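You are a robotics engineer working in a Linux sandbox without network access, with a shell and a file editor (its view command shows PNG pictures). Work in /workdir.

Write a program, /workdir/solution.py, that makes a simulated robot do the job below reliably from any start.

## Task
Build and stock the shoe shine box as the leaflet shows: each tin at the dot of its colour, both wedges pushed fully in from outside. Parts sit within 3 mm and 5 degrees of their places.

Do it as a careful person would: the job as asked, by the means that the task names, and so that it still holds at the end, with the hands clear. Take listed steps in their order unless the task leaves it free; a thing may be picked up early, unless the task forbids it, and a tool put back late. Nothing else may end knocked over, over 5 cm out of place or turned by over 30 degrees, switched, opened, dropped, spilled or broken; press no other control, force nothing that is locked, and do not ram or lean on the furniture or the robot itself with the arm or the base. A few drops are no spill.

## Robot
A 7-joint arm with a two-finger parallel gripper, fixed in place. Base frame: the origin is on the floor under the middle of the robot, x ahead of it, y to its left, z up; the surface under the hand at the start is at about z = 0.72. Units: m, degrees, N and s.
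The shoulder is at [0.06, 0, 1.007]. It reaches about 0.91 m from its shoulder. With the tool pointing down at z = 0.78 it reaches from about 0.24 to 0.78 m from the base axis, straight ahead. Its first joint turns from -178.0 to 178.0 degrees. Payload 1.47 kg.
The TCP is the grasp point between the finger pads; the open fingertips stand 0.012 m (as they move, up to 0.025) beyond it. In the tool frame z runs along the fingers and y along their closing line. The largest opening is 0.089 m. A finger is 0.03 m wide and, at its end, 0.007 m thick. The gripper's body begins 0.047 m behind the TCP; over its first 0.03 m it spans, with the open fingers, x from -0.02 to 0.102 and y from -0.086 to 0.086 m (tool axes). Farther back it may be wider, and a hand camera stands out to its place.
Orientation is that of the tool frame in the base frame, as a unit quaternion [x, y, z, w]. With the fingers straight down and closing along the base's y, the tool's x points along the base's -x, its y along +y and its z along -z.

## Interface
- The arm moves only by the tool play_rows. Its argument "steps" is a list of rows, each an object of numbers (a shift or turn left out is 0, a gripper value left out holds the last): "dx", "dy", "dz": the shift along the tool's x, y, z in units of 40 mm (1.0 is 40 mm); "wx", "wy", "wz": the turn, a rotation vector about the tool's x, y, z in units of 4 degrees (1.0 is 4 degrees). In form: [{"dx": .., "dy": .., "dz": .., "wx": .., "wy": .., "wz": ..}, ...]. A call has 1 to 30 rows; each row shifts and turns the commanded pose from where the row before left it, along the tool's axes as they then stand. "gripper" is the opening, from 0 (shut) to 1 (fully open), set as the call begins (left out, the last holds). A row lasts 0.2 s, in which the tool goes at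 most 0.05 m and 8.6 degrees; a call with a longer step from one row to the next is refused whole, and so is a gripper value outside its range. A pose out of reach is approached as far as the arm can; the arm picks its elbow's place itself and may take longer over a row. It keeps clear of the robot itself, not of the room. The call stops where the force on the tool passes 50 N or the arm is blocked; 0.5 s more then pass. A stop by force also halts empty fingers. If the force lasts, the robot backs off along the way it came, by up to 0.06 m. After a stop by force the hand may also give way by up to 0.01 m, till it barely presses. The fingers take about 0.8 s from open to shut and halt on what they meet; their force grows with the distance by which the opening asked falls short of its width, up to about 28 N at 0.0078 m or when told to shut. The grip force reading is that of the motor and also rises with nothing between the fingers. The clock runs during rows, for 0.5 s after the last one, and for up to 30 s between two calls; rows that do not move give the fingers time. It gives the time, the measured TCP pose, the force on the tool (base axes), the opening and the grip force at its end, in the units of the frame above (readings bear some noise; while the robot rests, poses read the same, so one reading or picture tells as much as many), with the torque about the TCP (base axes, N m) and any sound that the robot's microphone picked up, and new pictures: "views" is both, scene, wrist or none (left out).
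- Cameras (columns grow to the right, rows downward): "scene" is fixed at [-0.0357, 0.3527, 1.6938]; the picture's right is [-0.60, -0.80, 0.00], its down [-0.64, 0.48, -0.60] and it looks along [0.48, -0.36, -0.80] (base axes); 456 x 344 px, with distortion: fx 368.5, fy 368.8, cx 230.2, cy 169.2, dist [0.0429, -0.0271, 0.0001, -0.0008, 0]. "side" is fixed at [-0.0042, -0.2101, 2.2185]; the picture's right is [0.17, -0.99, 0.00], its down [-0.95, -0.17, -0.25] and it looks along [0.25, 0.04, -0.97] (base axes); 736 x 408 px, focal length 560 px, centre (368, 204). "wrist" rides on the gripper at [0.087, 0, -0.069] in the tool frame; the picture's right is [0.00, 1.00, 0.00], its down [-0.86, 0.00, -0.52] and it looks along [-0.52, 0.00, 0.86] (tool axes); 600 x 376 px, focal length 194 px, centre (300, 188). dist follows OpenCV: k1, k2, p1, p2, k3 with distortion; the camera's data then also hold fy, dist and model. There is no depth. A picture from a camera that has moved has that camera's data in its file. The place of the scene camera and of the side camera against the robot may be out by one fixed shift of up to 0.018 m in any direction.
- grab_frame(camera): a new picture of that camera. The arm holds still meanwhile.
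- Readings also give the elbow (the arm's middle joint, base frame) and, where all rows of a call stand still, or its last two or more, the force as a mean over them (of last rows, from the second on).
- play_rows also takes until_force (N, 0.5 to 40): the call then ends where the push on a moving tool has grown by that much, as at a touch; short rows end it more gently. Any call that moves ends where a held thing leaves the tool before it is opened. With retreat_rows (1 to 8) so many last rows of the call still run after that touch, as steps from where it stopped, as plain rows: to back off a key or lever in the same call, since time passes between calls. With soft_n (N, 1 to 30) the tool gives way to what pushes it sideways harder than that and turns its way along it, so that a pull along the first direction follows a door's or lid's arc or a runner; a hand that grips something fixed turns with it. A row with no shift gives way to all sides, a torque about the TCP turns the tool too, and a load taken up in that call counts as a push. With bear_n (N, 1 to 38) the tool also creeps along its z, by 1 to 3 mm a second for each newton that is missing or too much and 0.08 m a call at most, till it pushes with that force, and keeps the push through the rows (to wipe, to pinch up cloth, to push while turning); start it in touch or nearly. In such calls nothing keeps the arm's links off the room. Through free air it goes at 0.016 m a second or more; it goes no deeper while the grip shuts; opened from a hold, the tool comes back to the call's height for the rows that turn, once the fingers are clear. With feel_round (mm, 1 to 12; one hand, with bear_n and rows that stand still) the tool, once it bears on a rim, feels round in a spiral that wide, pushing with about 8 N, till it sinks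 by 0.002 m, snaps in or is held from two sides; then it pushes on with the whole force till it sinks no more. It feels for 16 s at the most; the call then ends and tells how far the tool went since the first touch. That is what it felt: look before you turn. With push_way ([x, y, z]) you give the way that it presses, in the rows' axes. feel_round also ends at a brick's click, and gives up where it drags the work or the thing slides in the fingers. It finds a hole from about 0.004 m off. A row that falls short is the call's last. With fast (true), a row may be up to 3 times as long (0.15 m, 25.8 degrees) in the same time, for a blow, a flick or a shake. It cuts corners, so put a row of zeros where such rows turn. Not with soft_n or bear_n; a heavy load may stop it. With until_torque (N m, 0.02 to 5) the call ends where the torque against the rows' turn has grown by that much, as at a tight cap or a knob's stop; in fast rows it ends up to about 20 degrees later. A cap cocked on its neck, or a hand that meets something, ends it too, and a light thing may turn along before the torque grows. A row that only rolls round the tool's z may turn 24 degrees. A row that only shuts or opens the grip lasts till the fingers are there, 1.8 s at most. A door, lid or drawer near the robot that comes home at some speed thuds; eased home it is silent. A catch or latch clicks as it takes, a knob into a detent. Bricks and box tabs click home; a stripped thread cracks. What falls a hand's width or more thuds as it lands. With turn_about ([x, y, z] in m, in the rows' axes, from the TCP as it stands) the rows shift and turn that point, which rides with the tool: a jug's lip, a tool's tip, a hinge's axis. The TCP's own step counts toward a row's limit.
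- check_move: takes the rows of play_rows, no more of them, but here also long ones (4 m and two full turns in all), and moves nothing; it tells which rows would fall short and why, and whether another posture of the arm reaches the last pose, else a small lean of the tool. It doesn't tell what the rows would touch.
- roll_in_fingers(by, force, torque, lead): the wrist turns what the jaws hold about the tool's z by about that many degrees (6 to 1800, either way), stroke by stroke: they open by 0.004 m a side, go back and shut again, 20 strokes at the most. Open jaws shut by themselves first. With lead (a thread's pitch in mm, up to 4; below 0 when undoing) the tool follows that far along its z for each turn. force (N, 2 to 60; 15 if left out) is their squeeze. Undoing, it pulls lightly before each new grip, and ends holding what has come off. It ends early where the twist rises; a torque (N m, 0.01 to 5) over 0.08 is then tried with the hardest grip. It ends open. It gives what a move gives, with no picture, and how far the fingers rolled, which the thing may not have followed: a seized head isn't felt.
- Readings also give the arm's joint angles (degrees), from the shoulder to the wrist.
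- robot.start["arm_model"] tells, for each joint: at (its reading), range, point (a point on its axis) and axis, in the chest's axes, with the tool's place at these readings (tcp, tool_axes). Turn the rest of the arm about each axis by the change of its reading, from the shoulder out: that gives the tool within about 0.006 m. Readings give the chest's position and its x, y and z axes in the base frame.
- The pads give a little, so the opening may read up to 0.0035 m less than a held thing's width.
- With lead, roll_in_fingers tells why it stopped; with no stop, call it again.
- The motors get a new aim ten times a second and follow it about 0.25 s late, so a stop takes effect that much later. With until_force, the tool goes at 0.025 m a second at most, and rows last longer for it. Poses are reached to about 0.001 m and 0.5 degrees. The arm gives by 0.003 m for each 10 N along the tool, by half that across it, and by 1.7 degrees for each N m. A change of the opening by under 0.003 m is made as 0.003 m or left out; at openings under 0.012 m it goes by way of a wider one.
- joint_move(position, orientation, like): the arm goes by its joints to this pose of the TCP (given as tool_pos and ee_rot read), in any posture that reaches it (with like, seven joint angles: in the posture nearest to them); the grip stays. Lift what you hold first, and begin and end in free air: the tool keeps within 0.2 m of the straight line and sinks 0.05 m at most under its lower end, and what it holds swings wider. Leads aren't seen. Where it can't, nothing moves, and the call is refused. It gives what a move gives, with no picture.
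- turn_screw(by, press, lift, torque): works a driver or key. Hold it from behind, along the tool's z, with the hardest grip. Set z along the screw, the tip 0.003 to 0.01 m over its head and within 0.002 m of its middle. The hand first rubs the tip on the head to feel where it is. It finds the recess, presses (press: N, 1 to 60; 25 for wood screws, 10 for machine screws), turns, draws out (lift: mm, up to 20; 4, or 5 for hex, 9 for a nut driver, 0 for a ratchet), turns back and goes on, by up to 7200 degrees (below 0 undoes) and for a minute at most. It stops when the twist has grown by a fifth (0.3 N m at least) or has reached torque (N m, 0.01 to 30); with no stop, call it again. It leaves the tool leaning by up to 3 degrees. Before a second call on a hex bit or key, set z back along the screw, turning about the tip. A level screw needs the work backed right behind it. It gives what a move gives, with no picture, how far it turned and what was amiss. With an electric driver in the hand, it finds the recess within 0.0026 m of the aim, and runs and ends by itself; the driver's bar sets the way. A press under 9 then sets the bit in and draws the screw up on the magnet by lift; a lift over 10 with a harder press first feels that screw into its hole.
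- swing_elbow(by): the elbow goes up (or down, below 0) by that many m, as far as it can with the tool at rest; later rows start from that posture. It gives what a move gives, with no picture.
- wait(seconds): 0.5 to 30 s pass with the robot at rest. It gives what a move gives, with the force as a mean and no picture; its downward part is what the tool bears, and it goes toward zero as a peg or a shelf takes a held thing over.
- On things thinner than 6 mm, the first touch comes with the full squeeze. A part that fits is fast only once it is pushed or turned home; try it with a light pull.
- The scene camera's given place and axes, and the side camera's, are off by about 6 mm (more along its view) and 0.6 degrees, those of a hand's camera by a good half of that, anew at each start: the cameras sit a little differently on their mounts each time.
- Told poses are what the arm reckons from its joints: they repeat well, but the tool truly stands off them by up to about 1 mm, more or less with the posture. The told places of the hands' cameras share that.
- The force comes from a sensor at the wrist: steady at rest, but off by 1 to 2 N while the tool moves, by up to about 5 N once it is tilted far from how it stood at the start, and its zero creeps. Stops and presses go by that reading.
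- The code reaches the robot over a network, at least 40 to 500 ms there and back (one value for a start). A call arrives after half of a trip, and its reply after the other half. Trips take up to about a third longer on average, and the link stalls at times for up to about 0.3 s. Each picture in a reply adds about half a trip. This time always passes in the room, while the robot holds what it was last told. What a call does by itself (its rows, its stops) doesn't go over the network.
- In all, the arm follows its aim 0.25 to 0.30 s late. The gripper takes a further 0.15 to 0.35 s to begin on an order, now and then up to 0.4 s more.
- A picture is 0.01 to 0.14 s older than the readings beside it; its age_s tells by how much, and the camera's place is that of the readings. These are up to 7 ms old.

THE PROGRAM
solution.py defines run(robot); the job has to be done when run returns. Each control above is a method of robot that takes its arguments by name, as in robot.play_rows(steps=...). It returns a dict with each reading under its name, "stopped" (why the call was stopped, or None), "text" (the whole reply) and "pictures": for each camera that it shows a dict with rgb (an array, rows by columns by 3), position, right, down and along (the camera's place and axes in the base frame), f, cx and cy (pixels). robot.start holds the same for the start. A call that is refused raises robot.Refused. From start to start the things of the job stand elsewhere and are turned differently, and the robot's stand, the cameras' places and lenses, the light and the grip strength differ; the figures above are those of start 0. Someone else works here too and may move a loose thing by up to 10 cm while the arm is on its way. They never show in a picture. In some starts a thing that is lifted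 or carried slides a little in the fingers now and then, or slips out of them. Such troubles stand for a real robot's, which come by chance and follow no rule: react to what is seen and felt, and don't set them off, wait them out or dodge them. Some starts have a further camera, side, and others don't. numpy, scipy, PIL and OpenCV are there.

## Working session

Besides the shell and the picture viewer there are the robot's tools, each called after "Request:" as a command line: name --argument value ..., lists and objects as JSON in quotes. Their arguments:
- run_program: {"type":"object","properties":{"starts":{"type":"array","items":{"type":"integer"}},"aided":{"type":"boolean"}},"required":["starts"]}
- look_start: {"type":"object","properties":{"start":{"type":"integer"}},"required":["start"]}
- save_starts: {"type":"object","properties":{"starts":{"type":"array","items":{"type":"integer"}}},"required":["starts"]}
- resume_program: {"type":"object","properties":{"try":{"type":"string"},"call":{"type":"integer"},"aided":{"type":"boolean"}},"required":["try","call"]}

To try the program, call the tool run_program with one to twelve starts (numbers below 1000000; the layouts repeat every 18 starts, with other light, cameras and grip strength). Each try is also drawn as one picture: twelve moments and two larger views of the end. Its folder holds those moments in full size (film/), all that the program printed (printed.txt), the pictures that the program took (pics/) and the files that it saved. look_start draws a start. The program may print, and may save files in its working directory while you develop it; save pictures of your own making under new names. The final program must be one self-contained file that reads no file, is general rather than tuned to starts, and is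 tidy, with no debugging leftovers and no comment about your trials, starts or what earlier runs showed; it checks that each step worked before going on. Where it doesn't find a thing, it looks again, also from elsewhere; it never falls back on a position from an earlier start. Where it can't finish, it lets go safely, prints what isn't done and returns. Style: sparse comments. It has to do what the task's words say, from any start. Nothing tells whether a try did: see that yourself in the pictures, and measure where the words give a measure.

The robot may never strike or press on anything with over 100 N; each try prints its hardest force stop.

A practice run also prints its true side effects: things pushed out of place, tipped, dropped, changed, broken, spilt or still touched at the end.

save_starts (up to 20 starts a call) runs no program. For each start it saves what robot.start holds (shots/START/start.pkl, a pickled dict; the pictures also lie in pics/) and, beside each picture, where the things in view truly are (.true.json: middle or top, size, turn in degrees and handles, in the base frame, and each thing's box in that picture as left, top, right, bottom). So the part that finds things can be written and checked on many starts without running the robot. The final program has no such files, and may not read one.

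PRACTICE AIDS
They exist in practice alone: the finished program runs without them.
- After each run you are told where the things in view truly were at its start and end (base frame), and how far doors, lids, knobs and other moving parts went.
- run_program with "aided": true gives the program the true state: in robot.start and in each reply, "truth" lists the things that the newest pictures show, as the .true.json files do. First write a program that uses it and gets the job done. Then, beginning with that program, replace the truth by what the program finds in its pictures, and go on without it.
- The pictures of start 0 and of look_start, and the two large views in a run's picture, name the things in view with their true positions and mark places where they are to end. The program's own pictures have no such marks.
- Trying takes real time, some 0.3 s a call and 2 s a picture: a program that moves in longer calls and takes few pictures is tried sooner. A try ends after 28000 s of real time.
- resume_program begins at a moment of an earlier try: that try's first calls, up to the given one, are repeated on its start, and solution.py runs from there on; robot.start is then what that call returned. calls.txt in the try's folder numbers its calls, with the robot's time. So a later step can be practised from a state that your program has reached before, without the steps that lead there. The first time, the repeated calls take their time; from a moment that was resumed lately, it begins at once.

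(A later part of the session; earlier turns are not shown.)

```bash
cd /workdir; cat src/a_geom.py src/b_shapes.py
```

```text
"""Builds and stocks the shoe shine box. Shapes are given in mm, everything else in m and degrees."""
import itertools
from collections import namedtuple
from functools import cached_property, lru_cache

import cv2
import numpy as np
from scipy import ndimage
from scipy.sparse.csgraph import dijkstra
from scipy.spatial import ConvexHull, KDTree
from scipy.spatial.transform import Rotation

import time  #D
np.set_printoptions(precision=2, suppress=True, linewidth=200)  #D
def log(*a, **k): print(*a, flush=True, file=open('log.txt', 'a'), **k)  #D
def show(T): return '(%s)' % ' '.join('%.1f' % v for v in np.r_[T[:3, 3] * 1e3, np.degrees(rotvec(T))])  #D
import pickle  #D
def dump(job, tag, part, T, view): pickle.dump((tag, part.name, T, view.told, job.opening, View.mount, View.pine, [(b.name, b.T) for b in job.standing(part)]), open('dump.pkl', 'ab'))  #D
RESUME = None  #D
class Counted:  #D
    def __init__(s, r): s.r, s.n, s.start, s.Refused = r, 0, r.start, r.Refused  #D
    def __getattr__(s, k):  #D
        s.n += 1  #D
        return getattr(s.r, k)  #D
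def keep(job):  #D
    n = job.robot.n + (RESUME['n'] if RESUME else 0); L = lambda T: None if T is None else np.asarray(T).tolist()  #D
    st = dict(n=n, mount=L(View.mount), pine=L(View.pine), frame=L(job.frame), aim=L(job.aim), parts=[(L(p.T), p.seated) for p in job.parts], dots=job.dots,  #D
              cradles=[([p.kind.cradle for p in job.parts].index(c.shape), L(c.T)) for c in job.cradles[1:]], seats=[job.parts.index(s.part) if s.part else None for t in job.steps for s in t])  #D
    open('states.txt', 'a').write(repr(st) + '\n'); log('state', n, job.reply['time_s'])  #D
def restore(job, parts):  #D
    job.parts = [job.plate] + parts; View.mount, View.pine = np.array(RESUME['mount']), np.float32(RESUME['pine']); job.settle(np.array(RESUME['parts'][0][0]), STRAYS); job.aim = np.array(RESUME['aim'])  #D
    for p, (T, s) in zip(job.parts, RESUME['parts']): p.T, p.seated = T and np.array(T), s  #D
    job.cradles = [Body('cradle', BAR_RESTS, job.frame)] + [Body('cradle', job.parts[i].kind.cradle, np.array(T)) for i, T in RESUME['cradles']]  #D
    return RESUME['dots']  #D
MM = 1e-3
X, Y, Z = np.eye(3)
FILLET = [(1, 0), (0.87, 0.5), (0.5, 0.87), (0, 1)]


# ---------------------------------------------------------------- poses and shapes

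def pose(position=(0, 0, 0), axes=np.eye(3)):
    T = np.eye(4)
    T[:3, :3], T[:3, 3] = axes, position
    return T


def shift(x=0, y=0, z=0):
    return pose((x, y, z))


def turn(axis, degrees):
    return pose(axes=cv2.Rodrigues(np.radians(degrees) * np.asarray(axis, float))[0])


def twist(v):
    return pose(v[:3], cv2.Rodrigues(np.array(v[3:6], float))[0])


def inv(T):
    return pose(-T[:3, :3].T @ T[:3, 3], T[:3, :3].T)


def apply(T, points):
    return np.asarray(points) @ T[:3, :3].T + T[:3, 3]


def unit(v):
    return v / (np.linalg.norm(v, axis=-1, keepdims=True) + 1e-12)


def angle(a, b):
    return np.degrees(np.arccos(np.clip(unit(a) @ unit(b), -1, 1)))


def rotvec(T):
    return Rotation.from_matrix(T[:3, :3]).as_rotvec()


def apart(A, B, point):
    """How far two poses differ: the distance at a point of theirs, and the angle."""
    return np.linalg.norm(apply(A, point) - apply(B, point)), np.degrees(np.linalg.norm(rotvec(inv(A) @ B)))


def heading(v):
    return np.degrees(np.arctan2(v[1], v[0]))


def box(xs, ys, zs):
    return np.array(list(itertools.product(xs, ys, zs)), float)


def upright(outline, thickness):
    return np.array([(x, y, z) for x, z in outline for y in (-thickness / 2, thickness / 2)], float)


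def slab(outline, zs):
    return np.array([(x, y, z) for x, y in outline for z in zs], float)


def ring(radius, x=0, y=0, n=32):
    a = np.arange(n) * 2 * np.pi / n
    return np.c_[x + radius * np.cos(a), y + radius * np.sin(a)]


def lathe(profile, x=0, y=0, n=32):
    return np.vstack([slab(ring(r, x, y, n), [z]) for r, z in profile])


def rounded(length, width, radius):
    corner = ring(radius, n=16)[:5] + (length / 2 - radius, width / 2 - radius)
    return np.vstack([corner * s for s in itertools.product((1, -1), repeat=2)])


def pillow(length, width, radius, bottom, top, fillet):
    insets = fillet * (1 - np.array(FILLET))
    return np.vstack([slab(rounded(length - 2 * a, width - 2 * a, radius - a), (bottom + b, top - b)) for a, b in insets])


def mirrored(*pieces):
    return [p * (s, 1, 1) for p in pieces for s in (1, -1)]


def spread(a, b, spacing, least=1):
    n = max(least, int(round(np.linalg.norm(b - a) / spacing)))
    return a + (b - a) * ((np.arange(n) + 0.5) / n)[:, None]


class Shape:
    """A union of convex pieces, with sample points on its edges and on its skin."""

    def __init__(self, pieces, colours=None, marks=(), spacing=3.0, grain=6.0, blurred=()):
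        self.pieces, self.grain = [np.asarray(p, float) * MM for p in pieces], grain * MM
        hulls = [ConvexHull(p) for p in self.pieces]
        self.planes = [np.unique(h.equations.round(6), axis=0) for h in hulls]
        self.corners = np.vstack([p[h.vertices] for p, h in zip(self.pieces, hulls)])
        self.bounds = np.array([self.corners.min(0), self.corners.max(0)])
        self.centre = self.bounds.mean(0)
        self.radius = np.linalg.norm(self.corners - self.centre, axis=1).max()
        colours = colours or [""] * len(hulls)
        edges = [self.creases(h, spacing * MM)[:0 if i in blurred else None] for i, h in enumerate(hulls)]
        for outline in marks:
            outline = np.asarray(outline, float) * MM
            facing = unit(np.cross(outline[1] - outline[0], outline[2] - outline[1]))
            edges.append([np.r_[p, unit(b - a), facing, facing, 1]
                          for a, b in zip(outline, np.roll(outline, 1, 0)) for p in spread(a, b, spacing * MM)])
        self.edge_colour = np.repeat(colours + colours[:1] * len(marks), [len(e) for e in edges])
        edges = np.vstack(edges)
        self.edge, self.tangent, self.side_a, self.side_b = np.split(edges[:, :12], 4, axis=1)
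        self.sharp = edges[:, 12] > 0
        skin = [self.faces(h) for h in hulls]
        self.skin, self.normal = np.split(np.vstack(skin), 2, axis=1)
        self.colour = np.repeat(colours, [len(s) for s in skin])
        self.probes = np.vstack([self.corners, self.skin, self.edge[self.sharp][::2]])

    def distance(self, points):
        return np.min([(points @ p[:, :3].T + p[:, 3]).max(1) for p in self.planes], axis=0)

    def rim(self, eye):
        """Which edge points lie on the outline, as seen from the eye."""
        rays = eye - self.edge
        return ((rays * self.side_a).sum(1) > 0) != ((rays * self.side_b).sum(1) > 0)

    def creases(self, hull, spacing):
        rows = []
        for i, (face, neighbours) in enumerate(zip(hull.simplices, hull.neighbors)):
            for k, j in enumerate(neighbours):
                na, nb = hull.equations[[i, j], :3]
                if j > i and na @ nb < 0.9999:
                    a, b = hull.points[np.delete(face, k)]
                    inward = unit(na * (na @ nb) - nb), unit(nb * (na @ nb) - na)
                    rows += [np.r_[p, unit(b - a), na, nb, na @ nb < 0.8, inward[0], inward[1]]
                             for p in spread(a, b, spacing)]
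        rows = np.array(rows)
        exposed = [self.distance(rows[:, :3] + 3e-4 * rows[:, t:t + 3] + 1e-4 * rows[:, n:n + 3]) > 0
                   for t, n in ((13, 6), (16, 9))]
        return rows[exposed[0] & exposed[1], :13]

    def faces(self, hull):
        corners = hull.points[hull.simplices]
        area = np.linalg.norm(np.cross(corners[:, 1] - corners[:, 0], corners[:, 2] - corners[:, 0]), axis=1) / 2
        k = np.arange(max(6, int(area.sum() / self.grain ** 2))) + 0.5
        face = np.searchsorted(np.cumsum(area), k / len(k) * area.sum())
        a, b = np.sqrt(k * 0.7549 % 1)[:, None], (k * 0.5698 % 1)[:, None]
        points = corners[face, 0] * (1 - a) + corners[face, 1] * a * (1 - b) + corners[face, 2] * a * b
        normals = hull.equations[face, :3]
        return np.c_[points, normals][self.distance(points + 1e-4 * normals) > 0]

    def hides(self, eye, points, slack):
        """Which points lie behind this shape, grown by slack, as seen from the eye."""
        rays = points - eye
        length = np.linalg.norm(rays, axis=1)
        near = np.linalg.norm(np.cross(rays, self.centre - eye), axis=1) < (self.radius + abs(slack)) * length
        hidden = np.zeros(len(points), bool)
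        if near.any():
            for planes in self.planes:
                rate = rays[near] @ planes[:, :3].T
                reach = (slack - planes[:, 3] - planes[:, :3] @ eye) / np.where(rate == 0, 1e-12, rate)
                enter = np.where(rate < 0, reach, 0).max(1)
                leave = np.where(rate >= 0, reach, np.inf).min(1)
                hidden[near] |= (enter < leave) & (enter < 1 - (1.5 * MM + max(slack, 0)) / length[near])
        return hidden


class Body:
    def __init__(self, name, shape, T=None):
        self.name, self.shape, self.T = name, shape, T

    @property
    def centre(self):
        return apply(self.T, self.shape.centre)

    @property
    def bottom(self):
        return apply(self.T, self.shape.corners)[:, 2].min()

    def hides(self, eye, points, slack):
        back = inv(self.T)
        return self.shape.hides(apply(back, eye), apply(back, points), slack)

    def gap(self, other, limit):
        """The distance to another body, up to the limit; below zero where they overlap."""
        if np.linalg.norm(self.centre - other.centre) < self.shape.radius + other.shape.radius + limit:
            for a, b in ((self, other), (other, self)):
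                local = apply(inv(a.T) @ b.T, b.shape.probes)
                low, high = a.shape.bounds
                local = local[((local > low - abs(limit)) & (local < high + abs(limit))).all(1)]
                if len(local):
                    limit = min(limit, a.shape.distance(local).min())
        return limit


# ---------------------------------------------------------------- the kit

TIN_SLOTS = [(33, y) for y in (104, 67, 30, -7)]
POCKETS = {"black": (-34, 72), "beige": (-34, -36)}
BOTTLE_HOLES = [(36, -55), (36, -102)]
DAUBER_HOLE = (-30, -109)
SPAN, DEPTH, DOT_X = 138, 14, 1
TABLE_HEIGHT = 0.72


def frame_of(x, y, length, width):
    return [(x + i * length / 2, y + j * width / 2) for i, j in ((1, 1), (-1, 1), (-1, -1), (1, -1))]


CUTOUTS = ([frame_of(x, y, 49.7, 19.4) for x, y in TIN_SLOTS]
           + [frame_of(x, y, 33.6, 97.5) for x, y in POCKETS.values()]
           + [frame_of(0, y, 80.7, 12.6) for y in (SPAN, -SPAN)]
           + [ring(15.5, x, y, 24) for x, y in BOTTLE_HOLES] + [ring(5.4, *DAUBER_HOLE, 12)])
PLATE = Shape([box((-86, 86), (-156, 156), (-22, 0))], ["pine"], [slab(c, [0]) for c in CUTOUTS], 5, 12)
TIN = lathe([(25.8 + 2 * i, s * (7 + 2 * j)) for s in (1, -1) for i, j in FILLET], n=40)[:, [0, 2, 1]]
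LABEL = [slab(ring(r, n=24), [-9])[:, [0, 2, 1]] for r in (20.9, 23)]
TINS = {c: Shape([TIN], [c], LABEL, 4, 5) for c in ("black", "brown", "red", "blue")}
DAUBER = Shape([lathe([(5, 0), (5, 69)], n=16), lathe([(9, 69), (11, 71), (11, 82.5)], n=24),
                lathe([(10, 82.5), (11, 96)], n=16)], ["pine", "pine", "black"], grain=4, blurred=[2])
BOTTLE = Shape([lathe([(14, 0), (15, 1), (15, 56), (13, 59), (7, 62.5)]), lathe([(8.9, 62.5), (8.9, 78)])],
               ["white", "green"], grain=5)
BRUSHES = {c: Shape([pillow(97.6, 33, 7, 19, 35, 3), box((-46, 46), (-13.5, 13.5), (0, 19))], [c, ""], blurred=[1])
           for c in ("black", "beige", "red")}
PANEL = Shape([box((-40, 40), (-5.9, 5.9), (0, 14)), box((-84, 84), (-6, 6), (14, 48)),
               box((-67.6, 67.6), (-6, 6), (48, 70)), *mirrored(box((76.4, 84), (-6, 6), (48, 70))),
               upright([(-50, 70), (50, 70), (26, 118), (-26, 118)], 12), box((-15, 15), (-6, 6), (118, 129.6)),
               *mirrored(box((5.6, 15), (-6, 6), (129.6, 141))),
               upright([(-15, 141), (15, 141), (15, 151), (12, 155), (-12, 155), (-15, 151)], 12)],
              ["pine"] * 10, spacing=4, grain=8)
SLAT = Shape([upright([(-158, 12), (158, 12), (158, 34), (154, 38), (-154, 38), (-158, 34)], 8),
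              box((-131.5, 131.5), (-4, 4), (0, 12)), *mirrored(box((144.5, 158), (-4, 4), (0, 12)))],
             ["walnut"] * 4, spacing=4, grain=8)
BAR = Shape([box((-131.4, 131.4), (-25, 25), (0, 12)),
             *mirrored(box((131.4, 144.6), (15.4, 25), (0, 12)), box((131.4, 144.6), (-25, -15.4), (0, 12)),
                       slab([(144.6, s * 25) for s in (1, -1)] + [p for p in rounded(330, 50, 6) if p[0] > 0], (0, 12)),
                       lathe([(4, 12), (4, 19.5), (2.7, 22)], x=40, n=12))], ["pine"] * 9,
            [slab(ring(4, x, n=16), [12]) for x in (40, -40)], spacing=4, grain=9, blurred=(7, 8))
WEDGE = Shape([box((-20.7, -7.3), (-6.7, 6.7), (0, 19.7)),
               np.vstack([box([-7.3], (-5, 5), (0, 8.9)), box([15], (-5, 5), (0, 8.3)), box([21], (-3, 3), (0, 5))])],
              ["walnut"] * 2, spacing=2, grain=3)
HEEL = [(-70, 8), (-67.3, 16), (-60, 21.8), (-20, 21.8)]
SOLE = [(-20, 21.8), (25, 27.8), (55, 22.5), (67.5, 10), (70, 3)]
FOOTREST = Shape([slab([(x, s * y) for x, y in half for s in (1, -1)], (0, 19.5)) for half in (HEEL, SOLE)]
                 + [box((-30.5, -23), (-19.5, 19.5), (19.5, 25.5))], ["walnut", "walnut", "black"],
                 [slab(frame_of(x, 0, 4.2, 36), [20]) for x in np.arange(8) * 9 - 6.2])
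BOWL = Shape([lathe([(46, 0), (56, 8), (62.5, 22), (68.5, 48), (68.5, 51)])], ["blue"], [slab(ring(64), [51])], 6, 10)
BOWL.edge_colour[(BOWL.side_a != BOWL.side_b).any(1)] = ""


def block(xs, ys, zs):
    return Shape([box(xs, ys, zs)], spacing=1000, grain=1000)


# These are placed from the middle of the plate's top.
MAT = block((-178, 182), (-455, 455), (-31, -22))
TABLE = block((-600, 900), (-1000, 1000), (-200, -31))
LEAFLETS = Shape([upright([(235, -31), (380, 255), (600, 255), (600, -31)], 1400)], spacing=1000, grain=1000)
UNSEEN = block((-250, 300), (-750, 600), (-31, 140))
STRAYS = block((-250, 300), (-750, 600), (-31, 55))
CORNER_STOPS = block((-94, 94), (-164, 164), (-22, -14))
BAR_RESTS = Shape([box((119, 175), (y - 5, y + 5), (-22, -14)) for y in (90, -90)], spacing=10)
FOREARM = Shape([lathe([(45, -260), (68, -60), (68, 20), (45, 50)], n=10)], spacing=25, grain=25)
COLUMN = Shape([lathe([(85, 700), (85, 1100)], 60, n=12), box((-150, 190), (-130, 130), (600, 755))], spacing=40, grain=50)


def finger_reach(opening):
    return np.sqrt(0.055 ** 2 - (opening / 2 - 0.009) ** 2) - 0.030


def hand_shape(opening):
    return hand_at(int(round(opening / MM)))


@lru_cache(None)
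def hand_at(opening):
    h, tip = opening / 2, finger_reach(opening * MM) / MM
    lean = np.arcsin((h - 9) / 55) + 0.33
    knuckle = np.vstack([ring(7, 35 + 51 * np.sin(lean), 51 * np.cos(lean) - 91, 8), [(h + 16, tip - 42), (46, -93), (h + 8, tip - 60)]])
    finger = [box((-15.5, 15.5), (h, h + 6.5), (tip - 38, tip)), box((-11, 11), (h + 3, h + 13), (tip - 42, tip - 11)),
              np.vstack([box((-16, 16), (h + 1, h + 18), [tip - 41]), box((-14, 14), (h + 4, h + 24), [tip - 62])]),
              slab(knuckle, (-8, 8))[:, [2, 0, 1]]]
    housing = [np.vstack([box((-20, 24), (-50, 50), [-47]), box((-36, 36), (-50, 50), [-135])]),
               box((-56, -25), (-17, 17), (-119, -81)), lathe([(53, -150), (53, -172), (45, -290)], n=10)]
    camera = [upright([(71, -77), (94, -62), (109, -85), (86, -100)], 44), np.vstack([box([30], (-8, 8), (-128, -115)), box([80], (-8, 8), (-100, -85))])]
    shape = Shape([f * (1, s, 1) for f in finger for s in (1, -1)] + housing + camera, spacing=6, grain=12)
    shape.planes = shape.planes[:-2]
    return shape


class Kind:
    """What parts of one sort have in common.

    rests: the ways it can lie, as (turn, yaw after which it looks the same, height of its support, odds).
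    steady: the rests in which it may be put down. pinches: (point, closing axis, width, cost), in mm.
    spins: the turns that leave it the same. cradle: the holder that it comes in.
    perches: poses on the half-built box in which it may be put down, in the plate's frame.
    """

    def __init__(self, shape, rests, steady=(), pinches=(), spins=(0,), spin_axis=Z, cradle=None, perches=()):
        self.shape, self.pinches, self.cradle, self.perches = shape, pinches, cradle, perches
        self.rests = [(self.resting(turned, lift * MM), period, odds) for turned, period, lift, odds in rests]
        self.steady = [self.rests[i] for i in steady]
        self.spin_axis, self.spins = spin_axis, np.array([turn(spin_axis, a) for a in spins])

    def resting(self, turned, lift):
        centre = apply(turned, self.shape.centre)
        return shift(-centre[0], -centre[1], lift - apply(turned, self.shape.corners)[:, 2].min()) @ turned

    @cached_property
    def grips(self):
        """Tool poses in the part's frame, with their widths and costs."""
        grips = []
        for point, axis, width, extra in self.pinches:
            swings = [180] if axis is self.spin_axis and len(self.spins) > 2 else range(0, 360, 15)
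            for y, swing, depth, aside in itertools.product((axis, -axis), swings, (14, 9, 5, 1.5), (0, 6, -6, 12, -12)):
                z = apply(turn(axis, swing), np.roll(axis, 1))
                x = np.cross(y, z)
                tip = (point + depth * z + aside * x) * MM
                cost = extra + ((14 - depth) / 9) ** 2 + (aside / 12) ** 2
                grips.append((pose(tip - finger_reach(width * MM) * z, np.c_[x, y, z]), width * MM, cost))
        return tuple(map(np.array, zip(*grips)))

    def clears(self, tool, width):
        """Whether the hand can come up to that pose and touch the part with its pads alone."""
        part = Body("part", self.shape, AS_IS)
        return all(Body("hand", hand_shape(width + wider), tool @ shift(z=-back)).gap(part, need) >= need
                   for wider, back, need in ((2 * MM, 0, 0.2 * MM), (PLAY, 0, 2 * MM), (PLAY, 0.015, 2 * MM), (PLAY, 0.03, 2 * MM)))

    @lru_cache(None)
    def admits(self, grip):
        return self.clears(self.grips[0][grip], self.grips[1][grip])


AS_IS, ROUND, ALL_ROUND = np.eye(4), 1, range(0, 360, 15)
PLAY, LET_GO = 0.007, 0.005
TIN_KINDS = {c: Kind(shape, [(AS_IS, 360, 0, 1), (turn(X, -90), ROUND, 0, 0.9), (turn(X, 90), ROUND, 0, 0.9)], (1, 2, 0),
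                     [((0, 0, 14), Y, 18, 0), ((0, 0, 0), X, 56, 3)], ALL_ROUND, Y, block((-28, 28), (-16, 16), (-28, -19)))
             for c, shape in TINS.items()}
BRUSH_KINDS = {c: Kind(shape, [(AS_IS, 180, 0, 1), (turn(X, 86), 360, 0, 0.9), (turn(Y, 90), 360, 0, 0.8),
                               (turn(X, 180), 180, 0, 0.6)], (0, 2, 1),
                       [((0, 0, 27), Y, 33, 0), ((25, 0, 27), Y, 33, 0.3), ((20, 0, 17.5), Z, 35, 0.6),
                        ((38, 0, 17.5), Z, 35, 2)], (0, 180))
               for c, shape in BRUSHES.items()}
DAUBER_KIND = Kind(DAUBER, [(AS_IS, ROUND, 0, 1), (turn(Y, 85), 360, 0, 0.9)], (1,), [((0, 0, 78), Y, 22, 0)], ALL_ROUND,
                   cradle=Shape([lathe([(11, 0), (11, 14)], n=8)], spacing=10))
BOTTLE_KIND = Kind(BOTTLE, [(AS_IS, ROUND, 0, 1), (turn(Y, 90), 360, 0, 1), (turn(Y, 58), 360, 0, 0.9)], (0, 1),
                   [((0, 0, 47), Y, 30, 0), ((0, 0, 34), Y, 30, 0.3)], ALL_ROUND)
PANEL_KIND = Kind(PANEL, [(AS_IS, 180, 0, 1), (turn(X, 90), 360, 0, 0.9)], (0, 1),
                  [((0, 0, 143), Y, 12, 0), ((0, 0, 140), X, 30, 2)], (0, 180), cradle=block((-48, 48), (-14, 14), (0, 11)))
SLAT_KIND = Kind(SLAT, [(AS_IS, 180, 0, 1), (turn(X, 90), 360, 0, 0.9)], (0,),
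                 [((x, 0, 30), Y, 8, x / 200) for x in (0, 56)]
                 + [((x, y, 19), Z, 38, x / 25) for x in (0, 40) for y in (2.4, -2.4)], (0, 180),
                 cradle=Shape(mirrored(box((85, 105), (-12, 12), (0, 12))), spacing=10),
                 perches=[pose(MM * np.array((x, 8, 70 - DEPTH))) @ turn(Z, 90) for x in (59, -59)])
BAR_KIND = Kind(BAR, [(AS_IS, 180, 8, 1), (AS_IS, 180, 0, 1), (turn(Y, 4), 360, 0, 1)], (1,), [((0, 0, 7), Y, 50, 0)], (0, 180))
WEDGE_KIND = Kind(WEDGE, [(AS_IS, 360, 0, 1), (turn(X, 90), 360, 0, 0.95), (turn(X, -90), 360, 0, 0.95),
                          (turn(Y, -90), 360, 0, 0.85)], (0, 1, 2),
                  [((-14, 0, 12), Y, 14, 0), ((-14, 0, 9.85), Z, 20, 0.3), ((-14, 0, 18.5), X, 14, 1)]
                  + [((-14, y, 13.6), X, 14, 1) for y in (6.9, -6.9)])
FOOTREST_KIND = Kind(FOOTREST, [(AS_IS, 360, 0, 1), (turn(Y, -76), 360, 0, 0.5), (turn(Y, 184), 360, 0, 0.8),
                                (turn(X, 90), 360, 0, 0.8), (turn(X, -90), 360, 0, 0.8)], (0, 1),
                     [((-36, 0, 12), Y, 49, 0), ((25, 0, 10), Y, 55, 3), ((25, 0, 10), Z, 20, 3)])
BOWL_KIND = Kind(BOWL, [(AS_IS, ROUND, 0, 1)])


class Part(Body):
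    """T is None while its place is not known."""

    def __init__(self, name, kind):
        super().__init__(name, kind.shape)
        self.kind, self.seated, self.last_place, self.merit = kind, False, None, 0

    @property
    def upright(self):
        return angle(self.T[:3, 2], Z) < 20

    def lose(self):
        self.last_place, self.T = self.centre, None
```

```bash
cd /workdir; cat src/d_arm.py src/e_move.py src/g_grasp.py
```

```text
# ---------------------------------------------------------------- the arm

SHOULDER = np.array([0.06, 0, 1.007])
JOINT_POINTS = SHOULDER + MM * np.array([(0, 0, 0), (0, 0, 0), (0, 0, 293), (52.5, 0, 293), (-25, 0, 635.5),
                                         (-25, 0, 635.5), (-101, 0, 732.5)])
STRETCHED = pose(SHOULDER + (-0.101, 0, 0.8823), np.diag([-1, -1, 1]))
JOINT_LIMITS = np.array([(-165, 165), (-100, 105), (-1, 1), (40, 172), (-150, 150), (14, 135), (-165, 165)])
FULL_OPENING = 0.089


class Trouble(Exception):
    """A step did not go as planned."""


def tool_at(joints):
    T = np.eye(4)
    for point, axis, q in zip(JOINT_POINTS, (Z, Y, Z, Y, Z, Y, Z), joints):
        T = T @ pose(point) @ turn(axis, q) @ pose(-point)
    return T @ STRETCHED


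def forearm_at(tool, joints):
    T = tool @ inv(STRETCHED)
    for i, axis in ((6, Z), (5, Y)):
        T = T @ pose(JOINT_POINTS[i]) @ turn(axis, -joints[i]) @ pose(-JOINT_POINTS[i])
    return Body("forearm", FOREARM, T @ pose(JOINT_POINTS[5]))


def postures(tools):
    """Joint angles with the elbow straight up for each tool pose; NaN where there are none."""
    tools = np.reshape(tools, (-1, 4, 4))
    tcp, x, z = tools[:, :3, 3] - SHOULDER, tools[:, :3, 0], tools[:, :3, 2]
    upper, fore = np.hypot(0.0525, 0.293), np.hypot(0.0775, 0.3425)
    upper_lean, fore_lean = np.arctan2(0.0525, 0.293), np.arctan2(-0.0775, 0.3425)
    forearm = unit((tcp - 0.2468 * z) * (1, 1, 0))
    for _ in range(14):
        y6 = unit(np.cross(forearm, z))
        x6 = np.cross(y6, z)
        wrist = tcp + 0.076 * x6 - 0.2468 * z
        out = unit(wrist * (1, 1, 0))
        cosine = ((wrist ** 2).sum(1) - upper ** 2 - fore ** 2) / (2 * upper * fore)
        bend = np.arccos(np.clip(cosine, -1, 1))
        q2 = (np.arctan2((wrist * out).sum(1), wrist[:, 2]) - upper_lean
              - np.arctan2(fore * np.sin(bend), upper + fore * np.cos(bend)))
        q4 = bend + upper_lean - fore_lean
        before, forearm = forearm, np.sin(q2 + q4)[:, None] * out + np.cos(q2 + q4)[:, None] * Z

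    def between(a, b, axis):
        return np.arctan2((np.cross(a, b) * axis).sum(1), (a * b).sum(1))

    joints = np.degrees(np.c_[np.arctan2(out[:, 1], out[:, 0]), q2, 0 * q2, q4, between(np.cross(Z, out), y6, forearm),
                              between(forearm, z, y6), between(-x6, x, z)])
    valid = ((joints > JOINT_LIMITS[:, 0]) & (joints < JOINT_LIMITS[:, 1])).all(1)
    joints[~valid | (np.linalg.norm(before - forearm, axis=1) > 0.003)] = np.nan
    return joints


class Arm:
    """Wraps the robot's controls. aim is the commanded pose, hold the held part's pose in the tool's frame."""

    def __init__(self, robot):
        self.robot = robot
        self.read(robot.start)
        self.aim = self.tool
        self.held, self.hold, self.width = None, None, None

    def read(self, reply):
        self.tool = pose(reply["tool_pos"], Rotation.from_quat(reply["ee_rot"]).as_matrix())
        self.joints, self.opening = np.array(reply["joint angles"], float), reply["opening"]
        self.force, self.stopped = np.array(reply["force"], float), reply["stopped"]
        self.reply = reply  #D

    def slide(self, goal, step=0.015, **options):
        """Goes straight to the goal. Returns whether it got there without a stop."""
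        start, way, spin = self.aim, goal[:3, 3] - self.aim[:3, 3], rotvec(inv(self.aim) @ goal)
        n = int(max(np.linalg.norm(way) / step, np.degrees(np.linalg.norm(spin)) / 4)) + 1
        rows = []
        for i in range(n):
            axes = (start @ twist(np.r_[0, 0, 0, spin * i / n]))[:3, :3]
            values = np.r_[way @ axes / 0.04, np.degrees(spin) / 4] / n
            rows.append(dict(zip(("dx", "dy", "dz", "wx", "wy", "wz"), values.tolist())))
        for i in range(0, n, 30):
            self.read(self.robot.play_rows(steps=rows[i:i + 30], **options))
            if self.stopped:
                break
        done = min(1, (self.tool - start)[:3, 3] @ way / (way @ way + 1e-9)) if self.stopped else 1
        self.aim = pose(done * way) @ start @ twist(np.r_[0, 0, 0, spin * max(0, done)])
        self.check()
        return not self.stopped

    def swing(self, joints):
        goal = tool_at(joints)
        try:
            self.read(self.robot.joint_move(position=goal[:3, 3].tolist(), like=joints.tolist(),
                                            orientation=Rotation.from_matrix(goal[:3, :3]).as_quat().tolist()))
        except self.robot.Refused as refusal:
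            raise Trouble(f"a move was refused: {refusal}")
        self.aim = self.tool if self.stopped else goal
        self.check()
        if self.stopped:
            raise Trouble(f"a move was {self.stopped}")

    def grip(self, opening):
        self.read(self.robot.play_rows(steps=[{}], gripper=float(np.clip(opening / FULL_OPENING, 0, 1))))

    def look(self):
        return View(self.robot.grab_frame(camera="wrist")["pictures"]["wrist"], self.opening)

    def check(self):
        if self.held and self.opening < self.width - 0.005:
            self.grip(0)
            self.width = self.opening
            if self.opening < 0.003:
                part, self.held = self.held, None
                part.T = self.tool @ self.hold
                part.lose()
                raise Trouble(f"the {part.name} slipped out of the fingers")


DOWN = pose(axes=np.diag([1, -1, -1]))
ROOM = 0.02


def outward(point):
    return unit((point - SHOULDER) * (1, 1, 0))


class Mover(Arm):
    """Moves the hand, and what it holds, clear of the bodies that it knows. Sideways it moves only over the floor."""

    def __init__(self, robot):
        super().__init__(robot)
        self.fixtures, self.parts = [Body("column", COLUMN, np.eye(4))], []
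        self.floor = Body("floor", block((-1000, 1000), (-1000, 1000), (0, 170)), shift(z=TABLE_HEIGHT))

    def standing(self, *apart_from):
        return [b for b in self.parts if b.T is not None and b is not self.held and b not in apart_from]

    def load(self, tool):
        return [Body("load", self.held.shape, tool @ self.hold)] if self.held else []

    def room(self, joints, limit):
        """The free distance around the hand, its load and the forearm, up to the limit."""
        tool = tool_at(joints)
        movers = [Body("hand", hand_shape(self.opening), tool), forearm_at(tool, joints)] + self.load(tool)
        for a, b in itertools.product(movers, self.standing() + self.fixtures + [self.floor]):
            limit = a.gap(b, limit)
        return limit

    def over(self, tool):
        """The lowest pose above this one from which the hand is free to move off."""
        tools = [shift(z=rise) @ tool for rise in np.arange(0, 0.3, 0.01)]
        for higher, joints in zip(tools, postures(tools)):
            if not np.isnan(joints[0]):
                tool = higher
                if self.room(joints, ROOM) >= ROOM:
                    break
        return tool

    def clear_way(self, stops, room):
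        """Whether the way through these postures keeps its distance, as far as its two ends allow."""
        way = []
        for a, b in zip(stops, stops[1:]):
            way += list(np.linspace(a, b, int(np.radians(np.abs(b - a)) @ (0.6, 0.5, 0.3, 0.4, 0.2, 0.3, 0.15) / 0.025) + 2))
        ends = [(tool_at(q)[:3, 3], self.room(q, room)) for q in (way[0], way[-1])]
        for joints in way[len(way) // 2::4] + way:
            place = tool_at(joints)[:3, 3]
            need = min([room] + [free - 2 * MM + 0.1 * np.linalg.norm(place - end) for end, free in ends])
            if self.room(joints, need) < need:
                return False
        return True

    @staticmethod
    def raised(tool, height):
        inward = -outward(tool[:3, 3])
        steps = sorted(np.arange(-0.1, 0.3, 0.02), key=abs)
        joints = postures([pose(s * inward + max(0, height - tool[2, 3]) * Z) @ tool for s in steps])
        return [q for q in joints if not np.isnan(q[0])][:1]

    def detours(self, goal, end):
        yield []
        for rise in (0.03, 0.07, 0.12, 0.18, 0.25, 0.32):
            height = max(self.tool[2, 3], goal[2, 3]) + rise
            first, second = self.raised(self.tool, height), self.raised(goal, height)
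            yield from (first, second, first + second)
        first, second = ([np.array([q[0], 0, q[2], 90, 0, 90, q[6]])] for q in (self.joints, end))
        yield from (first, second, first + second)

    def route(self, goal):
        end = postures(goal)[0]
        if np.isnan(end[0]):
            raise Trouble("the pose is out of reach")
        for room in (0.025, 0.018, 0.012, 0.008):
            for by_way_of in self.detours(goal, end):
                if self.clear_way([self.joints] + by_way_of + [end], room):
                    return by_way_of + [end]
        raise Trouble("there is no free way")

    def travel(self, goal):
        for stop in self.route(goal):
            for joints in np.linspace(self.joints, stop, int(abs(stop[0] - self.joints[0]) / 55) + 2)[1:]:
                self.swing(joints)

    def rise(self):
        self.slide(self.over(self.aim))

    def creep(self, goal, slack=0.0):
        if not self.slide(goal, until_force=6) and np.linalg.norm((goal - self.tool)[:3, 3]) > slack:
            raise Trouble("the hand met something on its way")

    def vantages(self, target, distance, yaw):
        """Tool poses that show the target, best first. At yaw, the camera's side of the hand is to point."""
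        out = outward(target)
        sight = CAMERA[:3, 3] + distance * unit(np.array([-0.25, 0, 1]))
        choices = itertools.product((0, 20, -20, 45, -45, 75, -75, 110, -110, 180), (0, 12, -12, 24, 36, 48), (0, 0.05, 0.1))
        choices = sorted(choices, key=lambda c: abs(c[0]) / 2 + abs(c[1]) + 400 * c[2])
        tools = np.array([pose(target) @ turn(np.cross(out, Z), lean) @ turn(Z, yaw + aside) @ DOWN @ pose(-sight - back * Z)
                          for aside, lean, back in choices])
        return (T for T, q in zip(tools, postures(tools)) if not np.isnan(q[0]) and self.room(q, ROOM) >= ROOM)

    def look_at(self, target, distance, yaws):
        """Views of the target from those of these sides that the hand can get to."""
        views = []
        for yaw in yaws:
            for tool in itertools.islice(self.vantages(target, distance, yaw), 1):
                self.travel(tool)
                views.append(self.look())
        return views


# ---------------------------------------------------------------- planning grips

# The tool's pose is given in the part's frame after the spin. The fingers may shut by slack more than the width.
Grip = namedtuple("Grip", "spin tool width slack")
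# With no stop, the part goes to its seat.
Move = namedtuple("Move", "grip stop spin")


def remoteness(points):
    return np.abs(np.linalg.norm((points - SHOULDER)[..., :2], axis=-1) - 0.48)


def holds(part):
    """Tool poses in reach, square to the part or not, in which the pads get hold of it, with their widths; firmest first."""
    skin, normals = apply(part.T, part.shape.skin) - part.centre, part.shape.normal @ part.T[:3, :3].T
    found = []
    for yaw, lean, roll in itertools.product(range(0, 180, 12), range(-48, 49, 12), range(-24, 25, 12)):
        axes = (turn(Z, yaw) @ turn(Y, lean) @ turn(X, roll) @ DOWN)[:3, :3]
        local, facing = skin @ axes, np.outer((-1, 1), normals @ axes[:, 1]).clip(0, 1) ** 6
        for aside, depth in itertools.product(np.arange(-0.06, 0.061, 0.006), (0.004, 0.007, 0.012, 0.02)):
            under = np.abs(local[:, 0] - aside) < 0.0155
            tip = local[under, 2].min(initial=1) + depth
            between = under & (local[:, 2] < tip)
            if between.any():
                points = local[between]
                sides = np.array([[points[:, 1].min()], [points[:, 1].max()]])
                touch = facing[:, between] * np.exp(-np.abs(points[:, 1] - sides) / 0.004) + 1e-9
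                area, width = touch.sum(1).min() * part.shape.grain ** 2, np.ptp(sides)
                skew = angle(np.diff(touch @ points / touch.sum(1, keepdims=True), axis=0)[0], Y)
                if area > 20 * MM ** 2 and 0.006 < width < 0.075 and skew < 25:
                    tool = pose(part.centre, axes) @ shift(aside, sides.mean(), tip - finger_reach(width))
                    cost = (skew / 15) ** 2 + (lean / 45) ** 2 + (aside / 0.03) ** 2 - np.log(min(area, 250 * MM ** 2))
                    found += [(cost, tool @ turn(Z, side), width) for side in (0, 180)]
    found.sort(key=lambda hold: hold[0])
    return [hold[1:] for hold, joints in zip(found, postures([hold[1] for hold in found])) if not np.isnan(joints[0])]


class Site:
    """A pose in which a part lies or is to lie, and the grips with which the hand can take it or leave it there.

    The part comes in along way, over the length run. The fingers open by play.
    """
    BACK = 0.04

    def __init__(self, bench, part, T, way=-Z, run=0.0, play=PLAY):
        self.bench, self.part, self.T, self.way, self.run, self.play, self.tried = bench, part, T, way, run, play, {}
        self.obstacles = bench.standing(part) + bench.cradles + bench.fixtures
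        self.tools = T @ part.kind.spins[:, None] @ part.kind.grips[0]
        reach = finger_reach(part.kind.grips[1])
        across, level, down = np.moveaxis(np.abs(self.tools[..., 2, :3]), -1, 0)
        lowest = self.tools[..., 2, 3] - reach * down - 0.0155 * across - part.kind.grips[1] / 2 * level
        housing = self.tools[..., 2, 3] + 0.047 * down - 0.05 * level - 0.02 * across
        fair = (self.tools[..., 2, 2] < 0.05) & (lowest > Body("", part.shape, T).bottom - 0.008) & (housing > TABLE_HEIGHT + 0.01)
        joints = postures(self.tools[fair])
        strain = np.maximum(0, 1 - np.minimum(joints - JOINT_LIMITS[:, 0], JOINT_LIMITS[:, 1] - joints)[:, [1, 3, 5, 6]] / 20)
        lean = np.degrees(np.arccos(down[fair].clip(0, 1)))
        cost = ((lean / 34) ** 2 + (np.maximum(0, lean - 55) / 10) ** 2 + (level[fair] / 0.25) ** 2 + (strain ** 2).sum(1)
                + np.abs(joints[:, 6]) / 400 + np.abs(joints[:, 4]) / 200)
        self.costs = np.full(fair.shape, np.inf)
        self.costs[fair] = np.nan_to_num(cost, nan=np.inf)
        self.least = self.costs.min(0)

    def room(self, tool, width, limit=0.005):
        """The free distance around the hand on its ways in and out, up to the limit; none if out of reach."""
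        def narrowed(limit, *movers):
            for a, b in itertools.product(movers, self.obstacles):
                limit = a.gap(b, limit) if limit > MM else 0
            return limit

        limit = narrowed(limit, *(Body("hand", hand_shape(width + wider), tool) for wider in (self.play, 0)))
        if limit > MM:
            ends = [tool @ shift(z=-self.BACK), pose(-self.run * self.way) @ tool]
            joints = postures([tool] + [shift(z=rise) @ T for T in ends for rise in (0, 0.06, 0.12)])
            if np.isnan(joints).any() or np.ptp(joints, axis=0).max() > 60:
                return 0
            limit = min(limit, narrowed(0.015, forearm_at(tool, joints[0])) - 0.01)
            limit = narrowed(limit, *(Body("hand", hand_shape(width + self.play), T) for T in ends + [(tool + ends[0]) / 2]))
        return limit

    def best(self, grip):
        """The least cost of that grip here, and the spin of the part that has it."""
        if grip not in self.tried:
            self.tried[grip] = np.inf, None
            for spin in np.argsort(self.costs[:, grip])[:10]:
                if self.costs[spin, grip] < self.tried[grip][0]:
                    self.bench.effort += 1
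                    room = self.room(self.tools[spin, grip], self.part.kind.grips[1][grip])
                    cost = self.costs[spin, grip] + ((0.005 - room) / 0.003) ** 2
                    if room > 1.2 * MM and cost < self.tried[grip][0]:
                        self.tried[grip] = cost, self.part.kind.spins[spin]
            self.least[grip] = self.tried[grip][0]
        return self.tried[grip]

    def move_to(self, goal, grip):
        tools, widths, _ = self.part.kind.grips
        return Move(Grip(self.best(grip)[1], tools[grip], widths[grip], 0.004), None if goal.run else goal.T, goal.best(grip)[1])


class Planner(Bench):
    """Finds a grip that takes a part to its seat, or to a free spot from which another grip does."""
    effort = 0

    def pair(self, start, goal, effort):
        """The best grip for both sites and its cost, as far as that many tries tell."""
        kind, best, last = start.part.kind, (np.inf, None), self.effort + effort
        bounds = start.least + goal.least + kind.grips[2]
        for grip in np.argsort(bounds).tolist():
            if bounds[grip] >= best[0] or self.effort > last:
                break
            if not kind.admits(grip):
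                start.least[grip] = goal.least[grip] = np.inf
            elif start.best(grip)[0] < np.inf:
                cost = start.best(grip)[0] + goal.best(grip)[0] + kind.grips[2][grip]
                best = min(best, (cost, grip), key=lambda c: c[0])
        return best

    def openness(self, part, points):
        """How far the points are from the other things, as seen from above."""
        taken = np.vstack([apply(b.T, b.shape.probes) for b in self.standing(part) + self.cradles])
        return KDTree(taken[:, :2]).query(points[..., :2])[0]

    def stops(self, part, rests, count=3):
        """Poses on free spots of the mat in which the part stays where it is put."""
        (x0, y0, _), (x1, y1, height) = MAT.bounds
        xs, ys = np.arange(x0 + 0.01, x1 - 0.005, 0.01), np.arange(y0 + 0.01, y1 - 0.005, 0.01)
        spots = box(xs, ys, [height])
        places = apply(self.frame, spots)
        free = self.openness(part, places).reshape(len(xs), len(ys))
        remote = remoteness(places) + 0.3 * np.linalg.norm(places - part.centre, axis=1)
        for rest, period, _ in rests:
            for yaw in range(0, period, 30):
                T = turn(Z, yaw) @ rest
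                cells = np.round(apply(T, part.shape.probes)[:, :2] / 0.01).astype(int)
                middle = np.abs(cells).max(0)
                footprint = np.zeros(2 * middle + 1, bool)
                footprint[tuple((cells + middle).T)] = True
                clear = ndimage.minimum_filter(free, footprint=footprint, mode="constant").ravel()
                merit = np.where(clear > 0.018, np.minimum(clear, 0.09) - 0.2 * remote, -np.inf)
                for _ in range(count):
                    if merit.max() > -np.inf:
                        spot = spots[merit.argmax()]
                        merit[np.linalg.norm(spots - spot, axis=1) < 0.09] = -np.inf
                        yield self.frame @ pose(spot) @ T

    def plan_aside(self, part, ghosts):
        """If the part would be hard to take with these bodies in place, a move that gets it out of their way."""
        def shut_in(T):
            site = Site(self, part, T)
            site.obstacles += ghosts
            return site

        here = shut_in(part.T)
        cost = self.pair(here, here, 300)[0]
        if cost > 8:
            start = Site(self, part, part.T)
            beside = [pose(d * self.frame[:3, 0]) @ part.T for d in (0.013, 0.02)] if part.kind is BAR_KIND else []
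            for places in (beside, self.stops(part, part.kind.steady[:1])):
                moves = [(*self.pair(start, goal, 60), goal) for goal in map(shut_in, places)]
                least, grip, goal = min(moves + [(np.inf, None, None)], key=lambda move: move[0])
                log('aside', part.name, cost, least, len(moves))  #D
                if least < 8:
                    break
            if least < cost - 3:
                return start.move_to(goal, grip)
        return None

    def plan(self, part, seat):
        """The first move on the cheapest way to the seat; None if there is no way."""
        start = Site(self, part, part.T)
        sites = [start, seat]
        direct = self.pair(start, seat, 600)
        if direct[0] > 8:
            stops = [*self.stops(part, part.kind.steady), *(self.plate.T @ perch for perch in part.kind.perches)]
            sites += [Site(self, part, T) for T in stops]
        costs = np.array([[(a.least + b.least + part.kind.grips[2]).min() + 2 for b in sites] for a in sites])
        costs[0, 1], grips = direct[0] + 2, {(0, 1): direct[1]}
        last = self.effort + 8000
        while self.effort < last:
            lengths, before = dijkstra(costs, indices=0, return_predecessors=True)
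            if lengths[1] == np.inf:
                break
            way = [1]
            while way[0]:
                way.insert(0, int(before[way[0]]))
            untried = [move for move in zip(way, way[1:]) if move not in grips]
            if not untried:
                log('plan', part.name, way, round(lengths[1], 2), 'effort', self.effort - last + 8000, len(sites))  #D
                return start.move_to(sites[way[1]], grips[0, way[1]])
            (a, b), self.effort = untried[0], self.effort + 1
            cost, grips[a, b] = self.pair(sites[a], sites[b], 150)
            costs[a, b] = cost + 2
            costs = self.raise_bounds(costs, sites, grips, (a, b))
        return None

    @staticmethod
    def raise_bounds(costs, sites, grips, changed):
        for i in changed:
            for j, other in enumerate(sites):
                bound = (sites[i].least + other.least + other.part.kind.grips[2]).min() + 2
                for move in {(i, j), (j, i)} - set(grips):
                    costs[move] = bound
        return costs

    def plan_rescue(self, part):
        """A move that takes a hemmed-in part into the open, as it lies, by whatever hold the pads can get."""
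        here, rest = Site(self, part, part.T), part.kind.resting(pose(axes=(inv(self.frame) @ part.T)[:3, :3]), 0)
        stops = sorted(self.stops(part, [(rest, 360, 1)]), key=lambda T: -self.openness(part, apply(T, part.shape.corners)).min())
        for tool, width in holds(part)[:8000]:
            grip = Grip(AS_IS, inv(part.T) @ tool, width, width - 0.003)
            if here.room(tool, width) > 1.2 * MM and part.kind.clears(grip.tool, width):
                for T in stops:
                    if here.room(T @ grip.tool, width) > 4 * MM:
                        return Move(grip, T, AS_IS)
        return None
```

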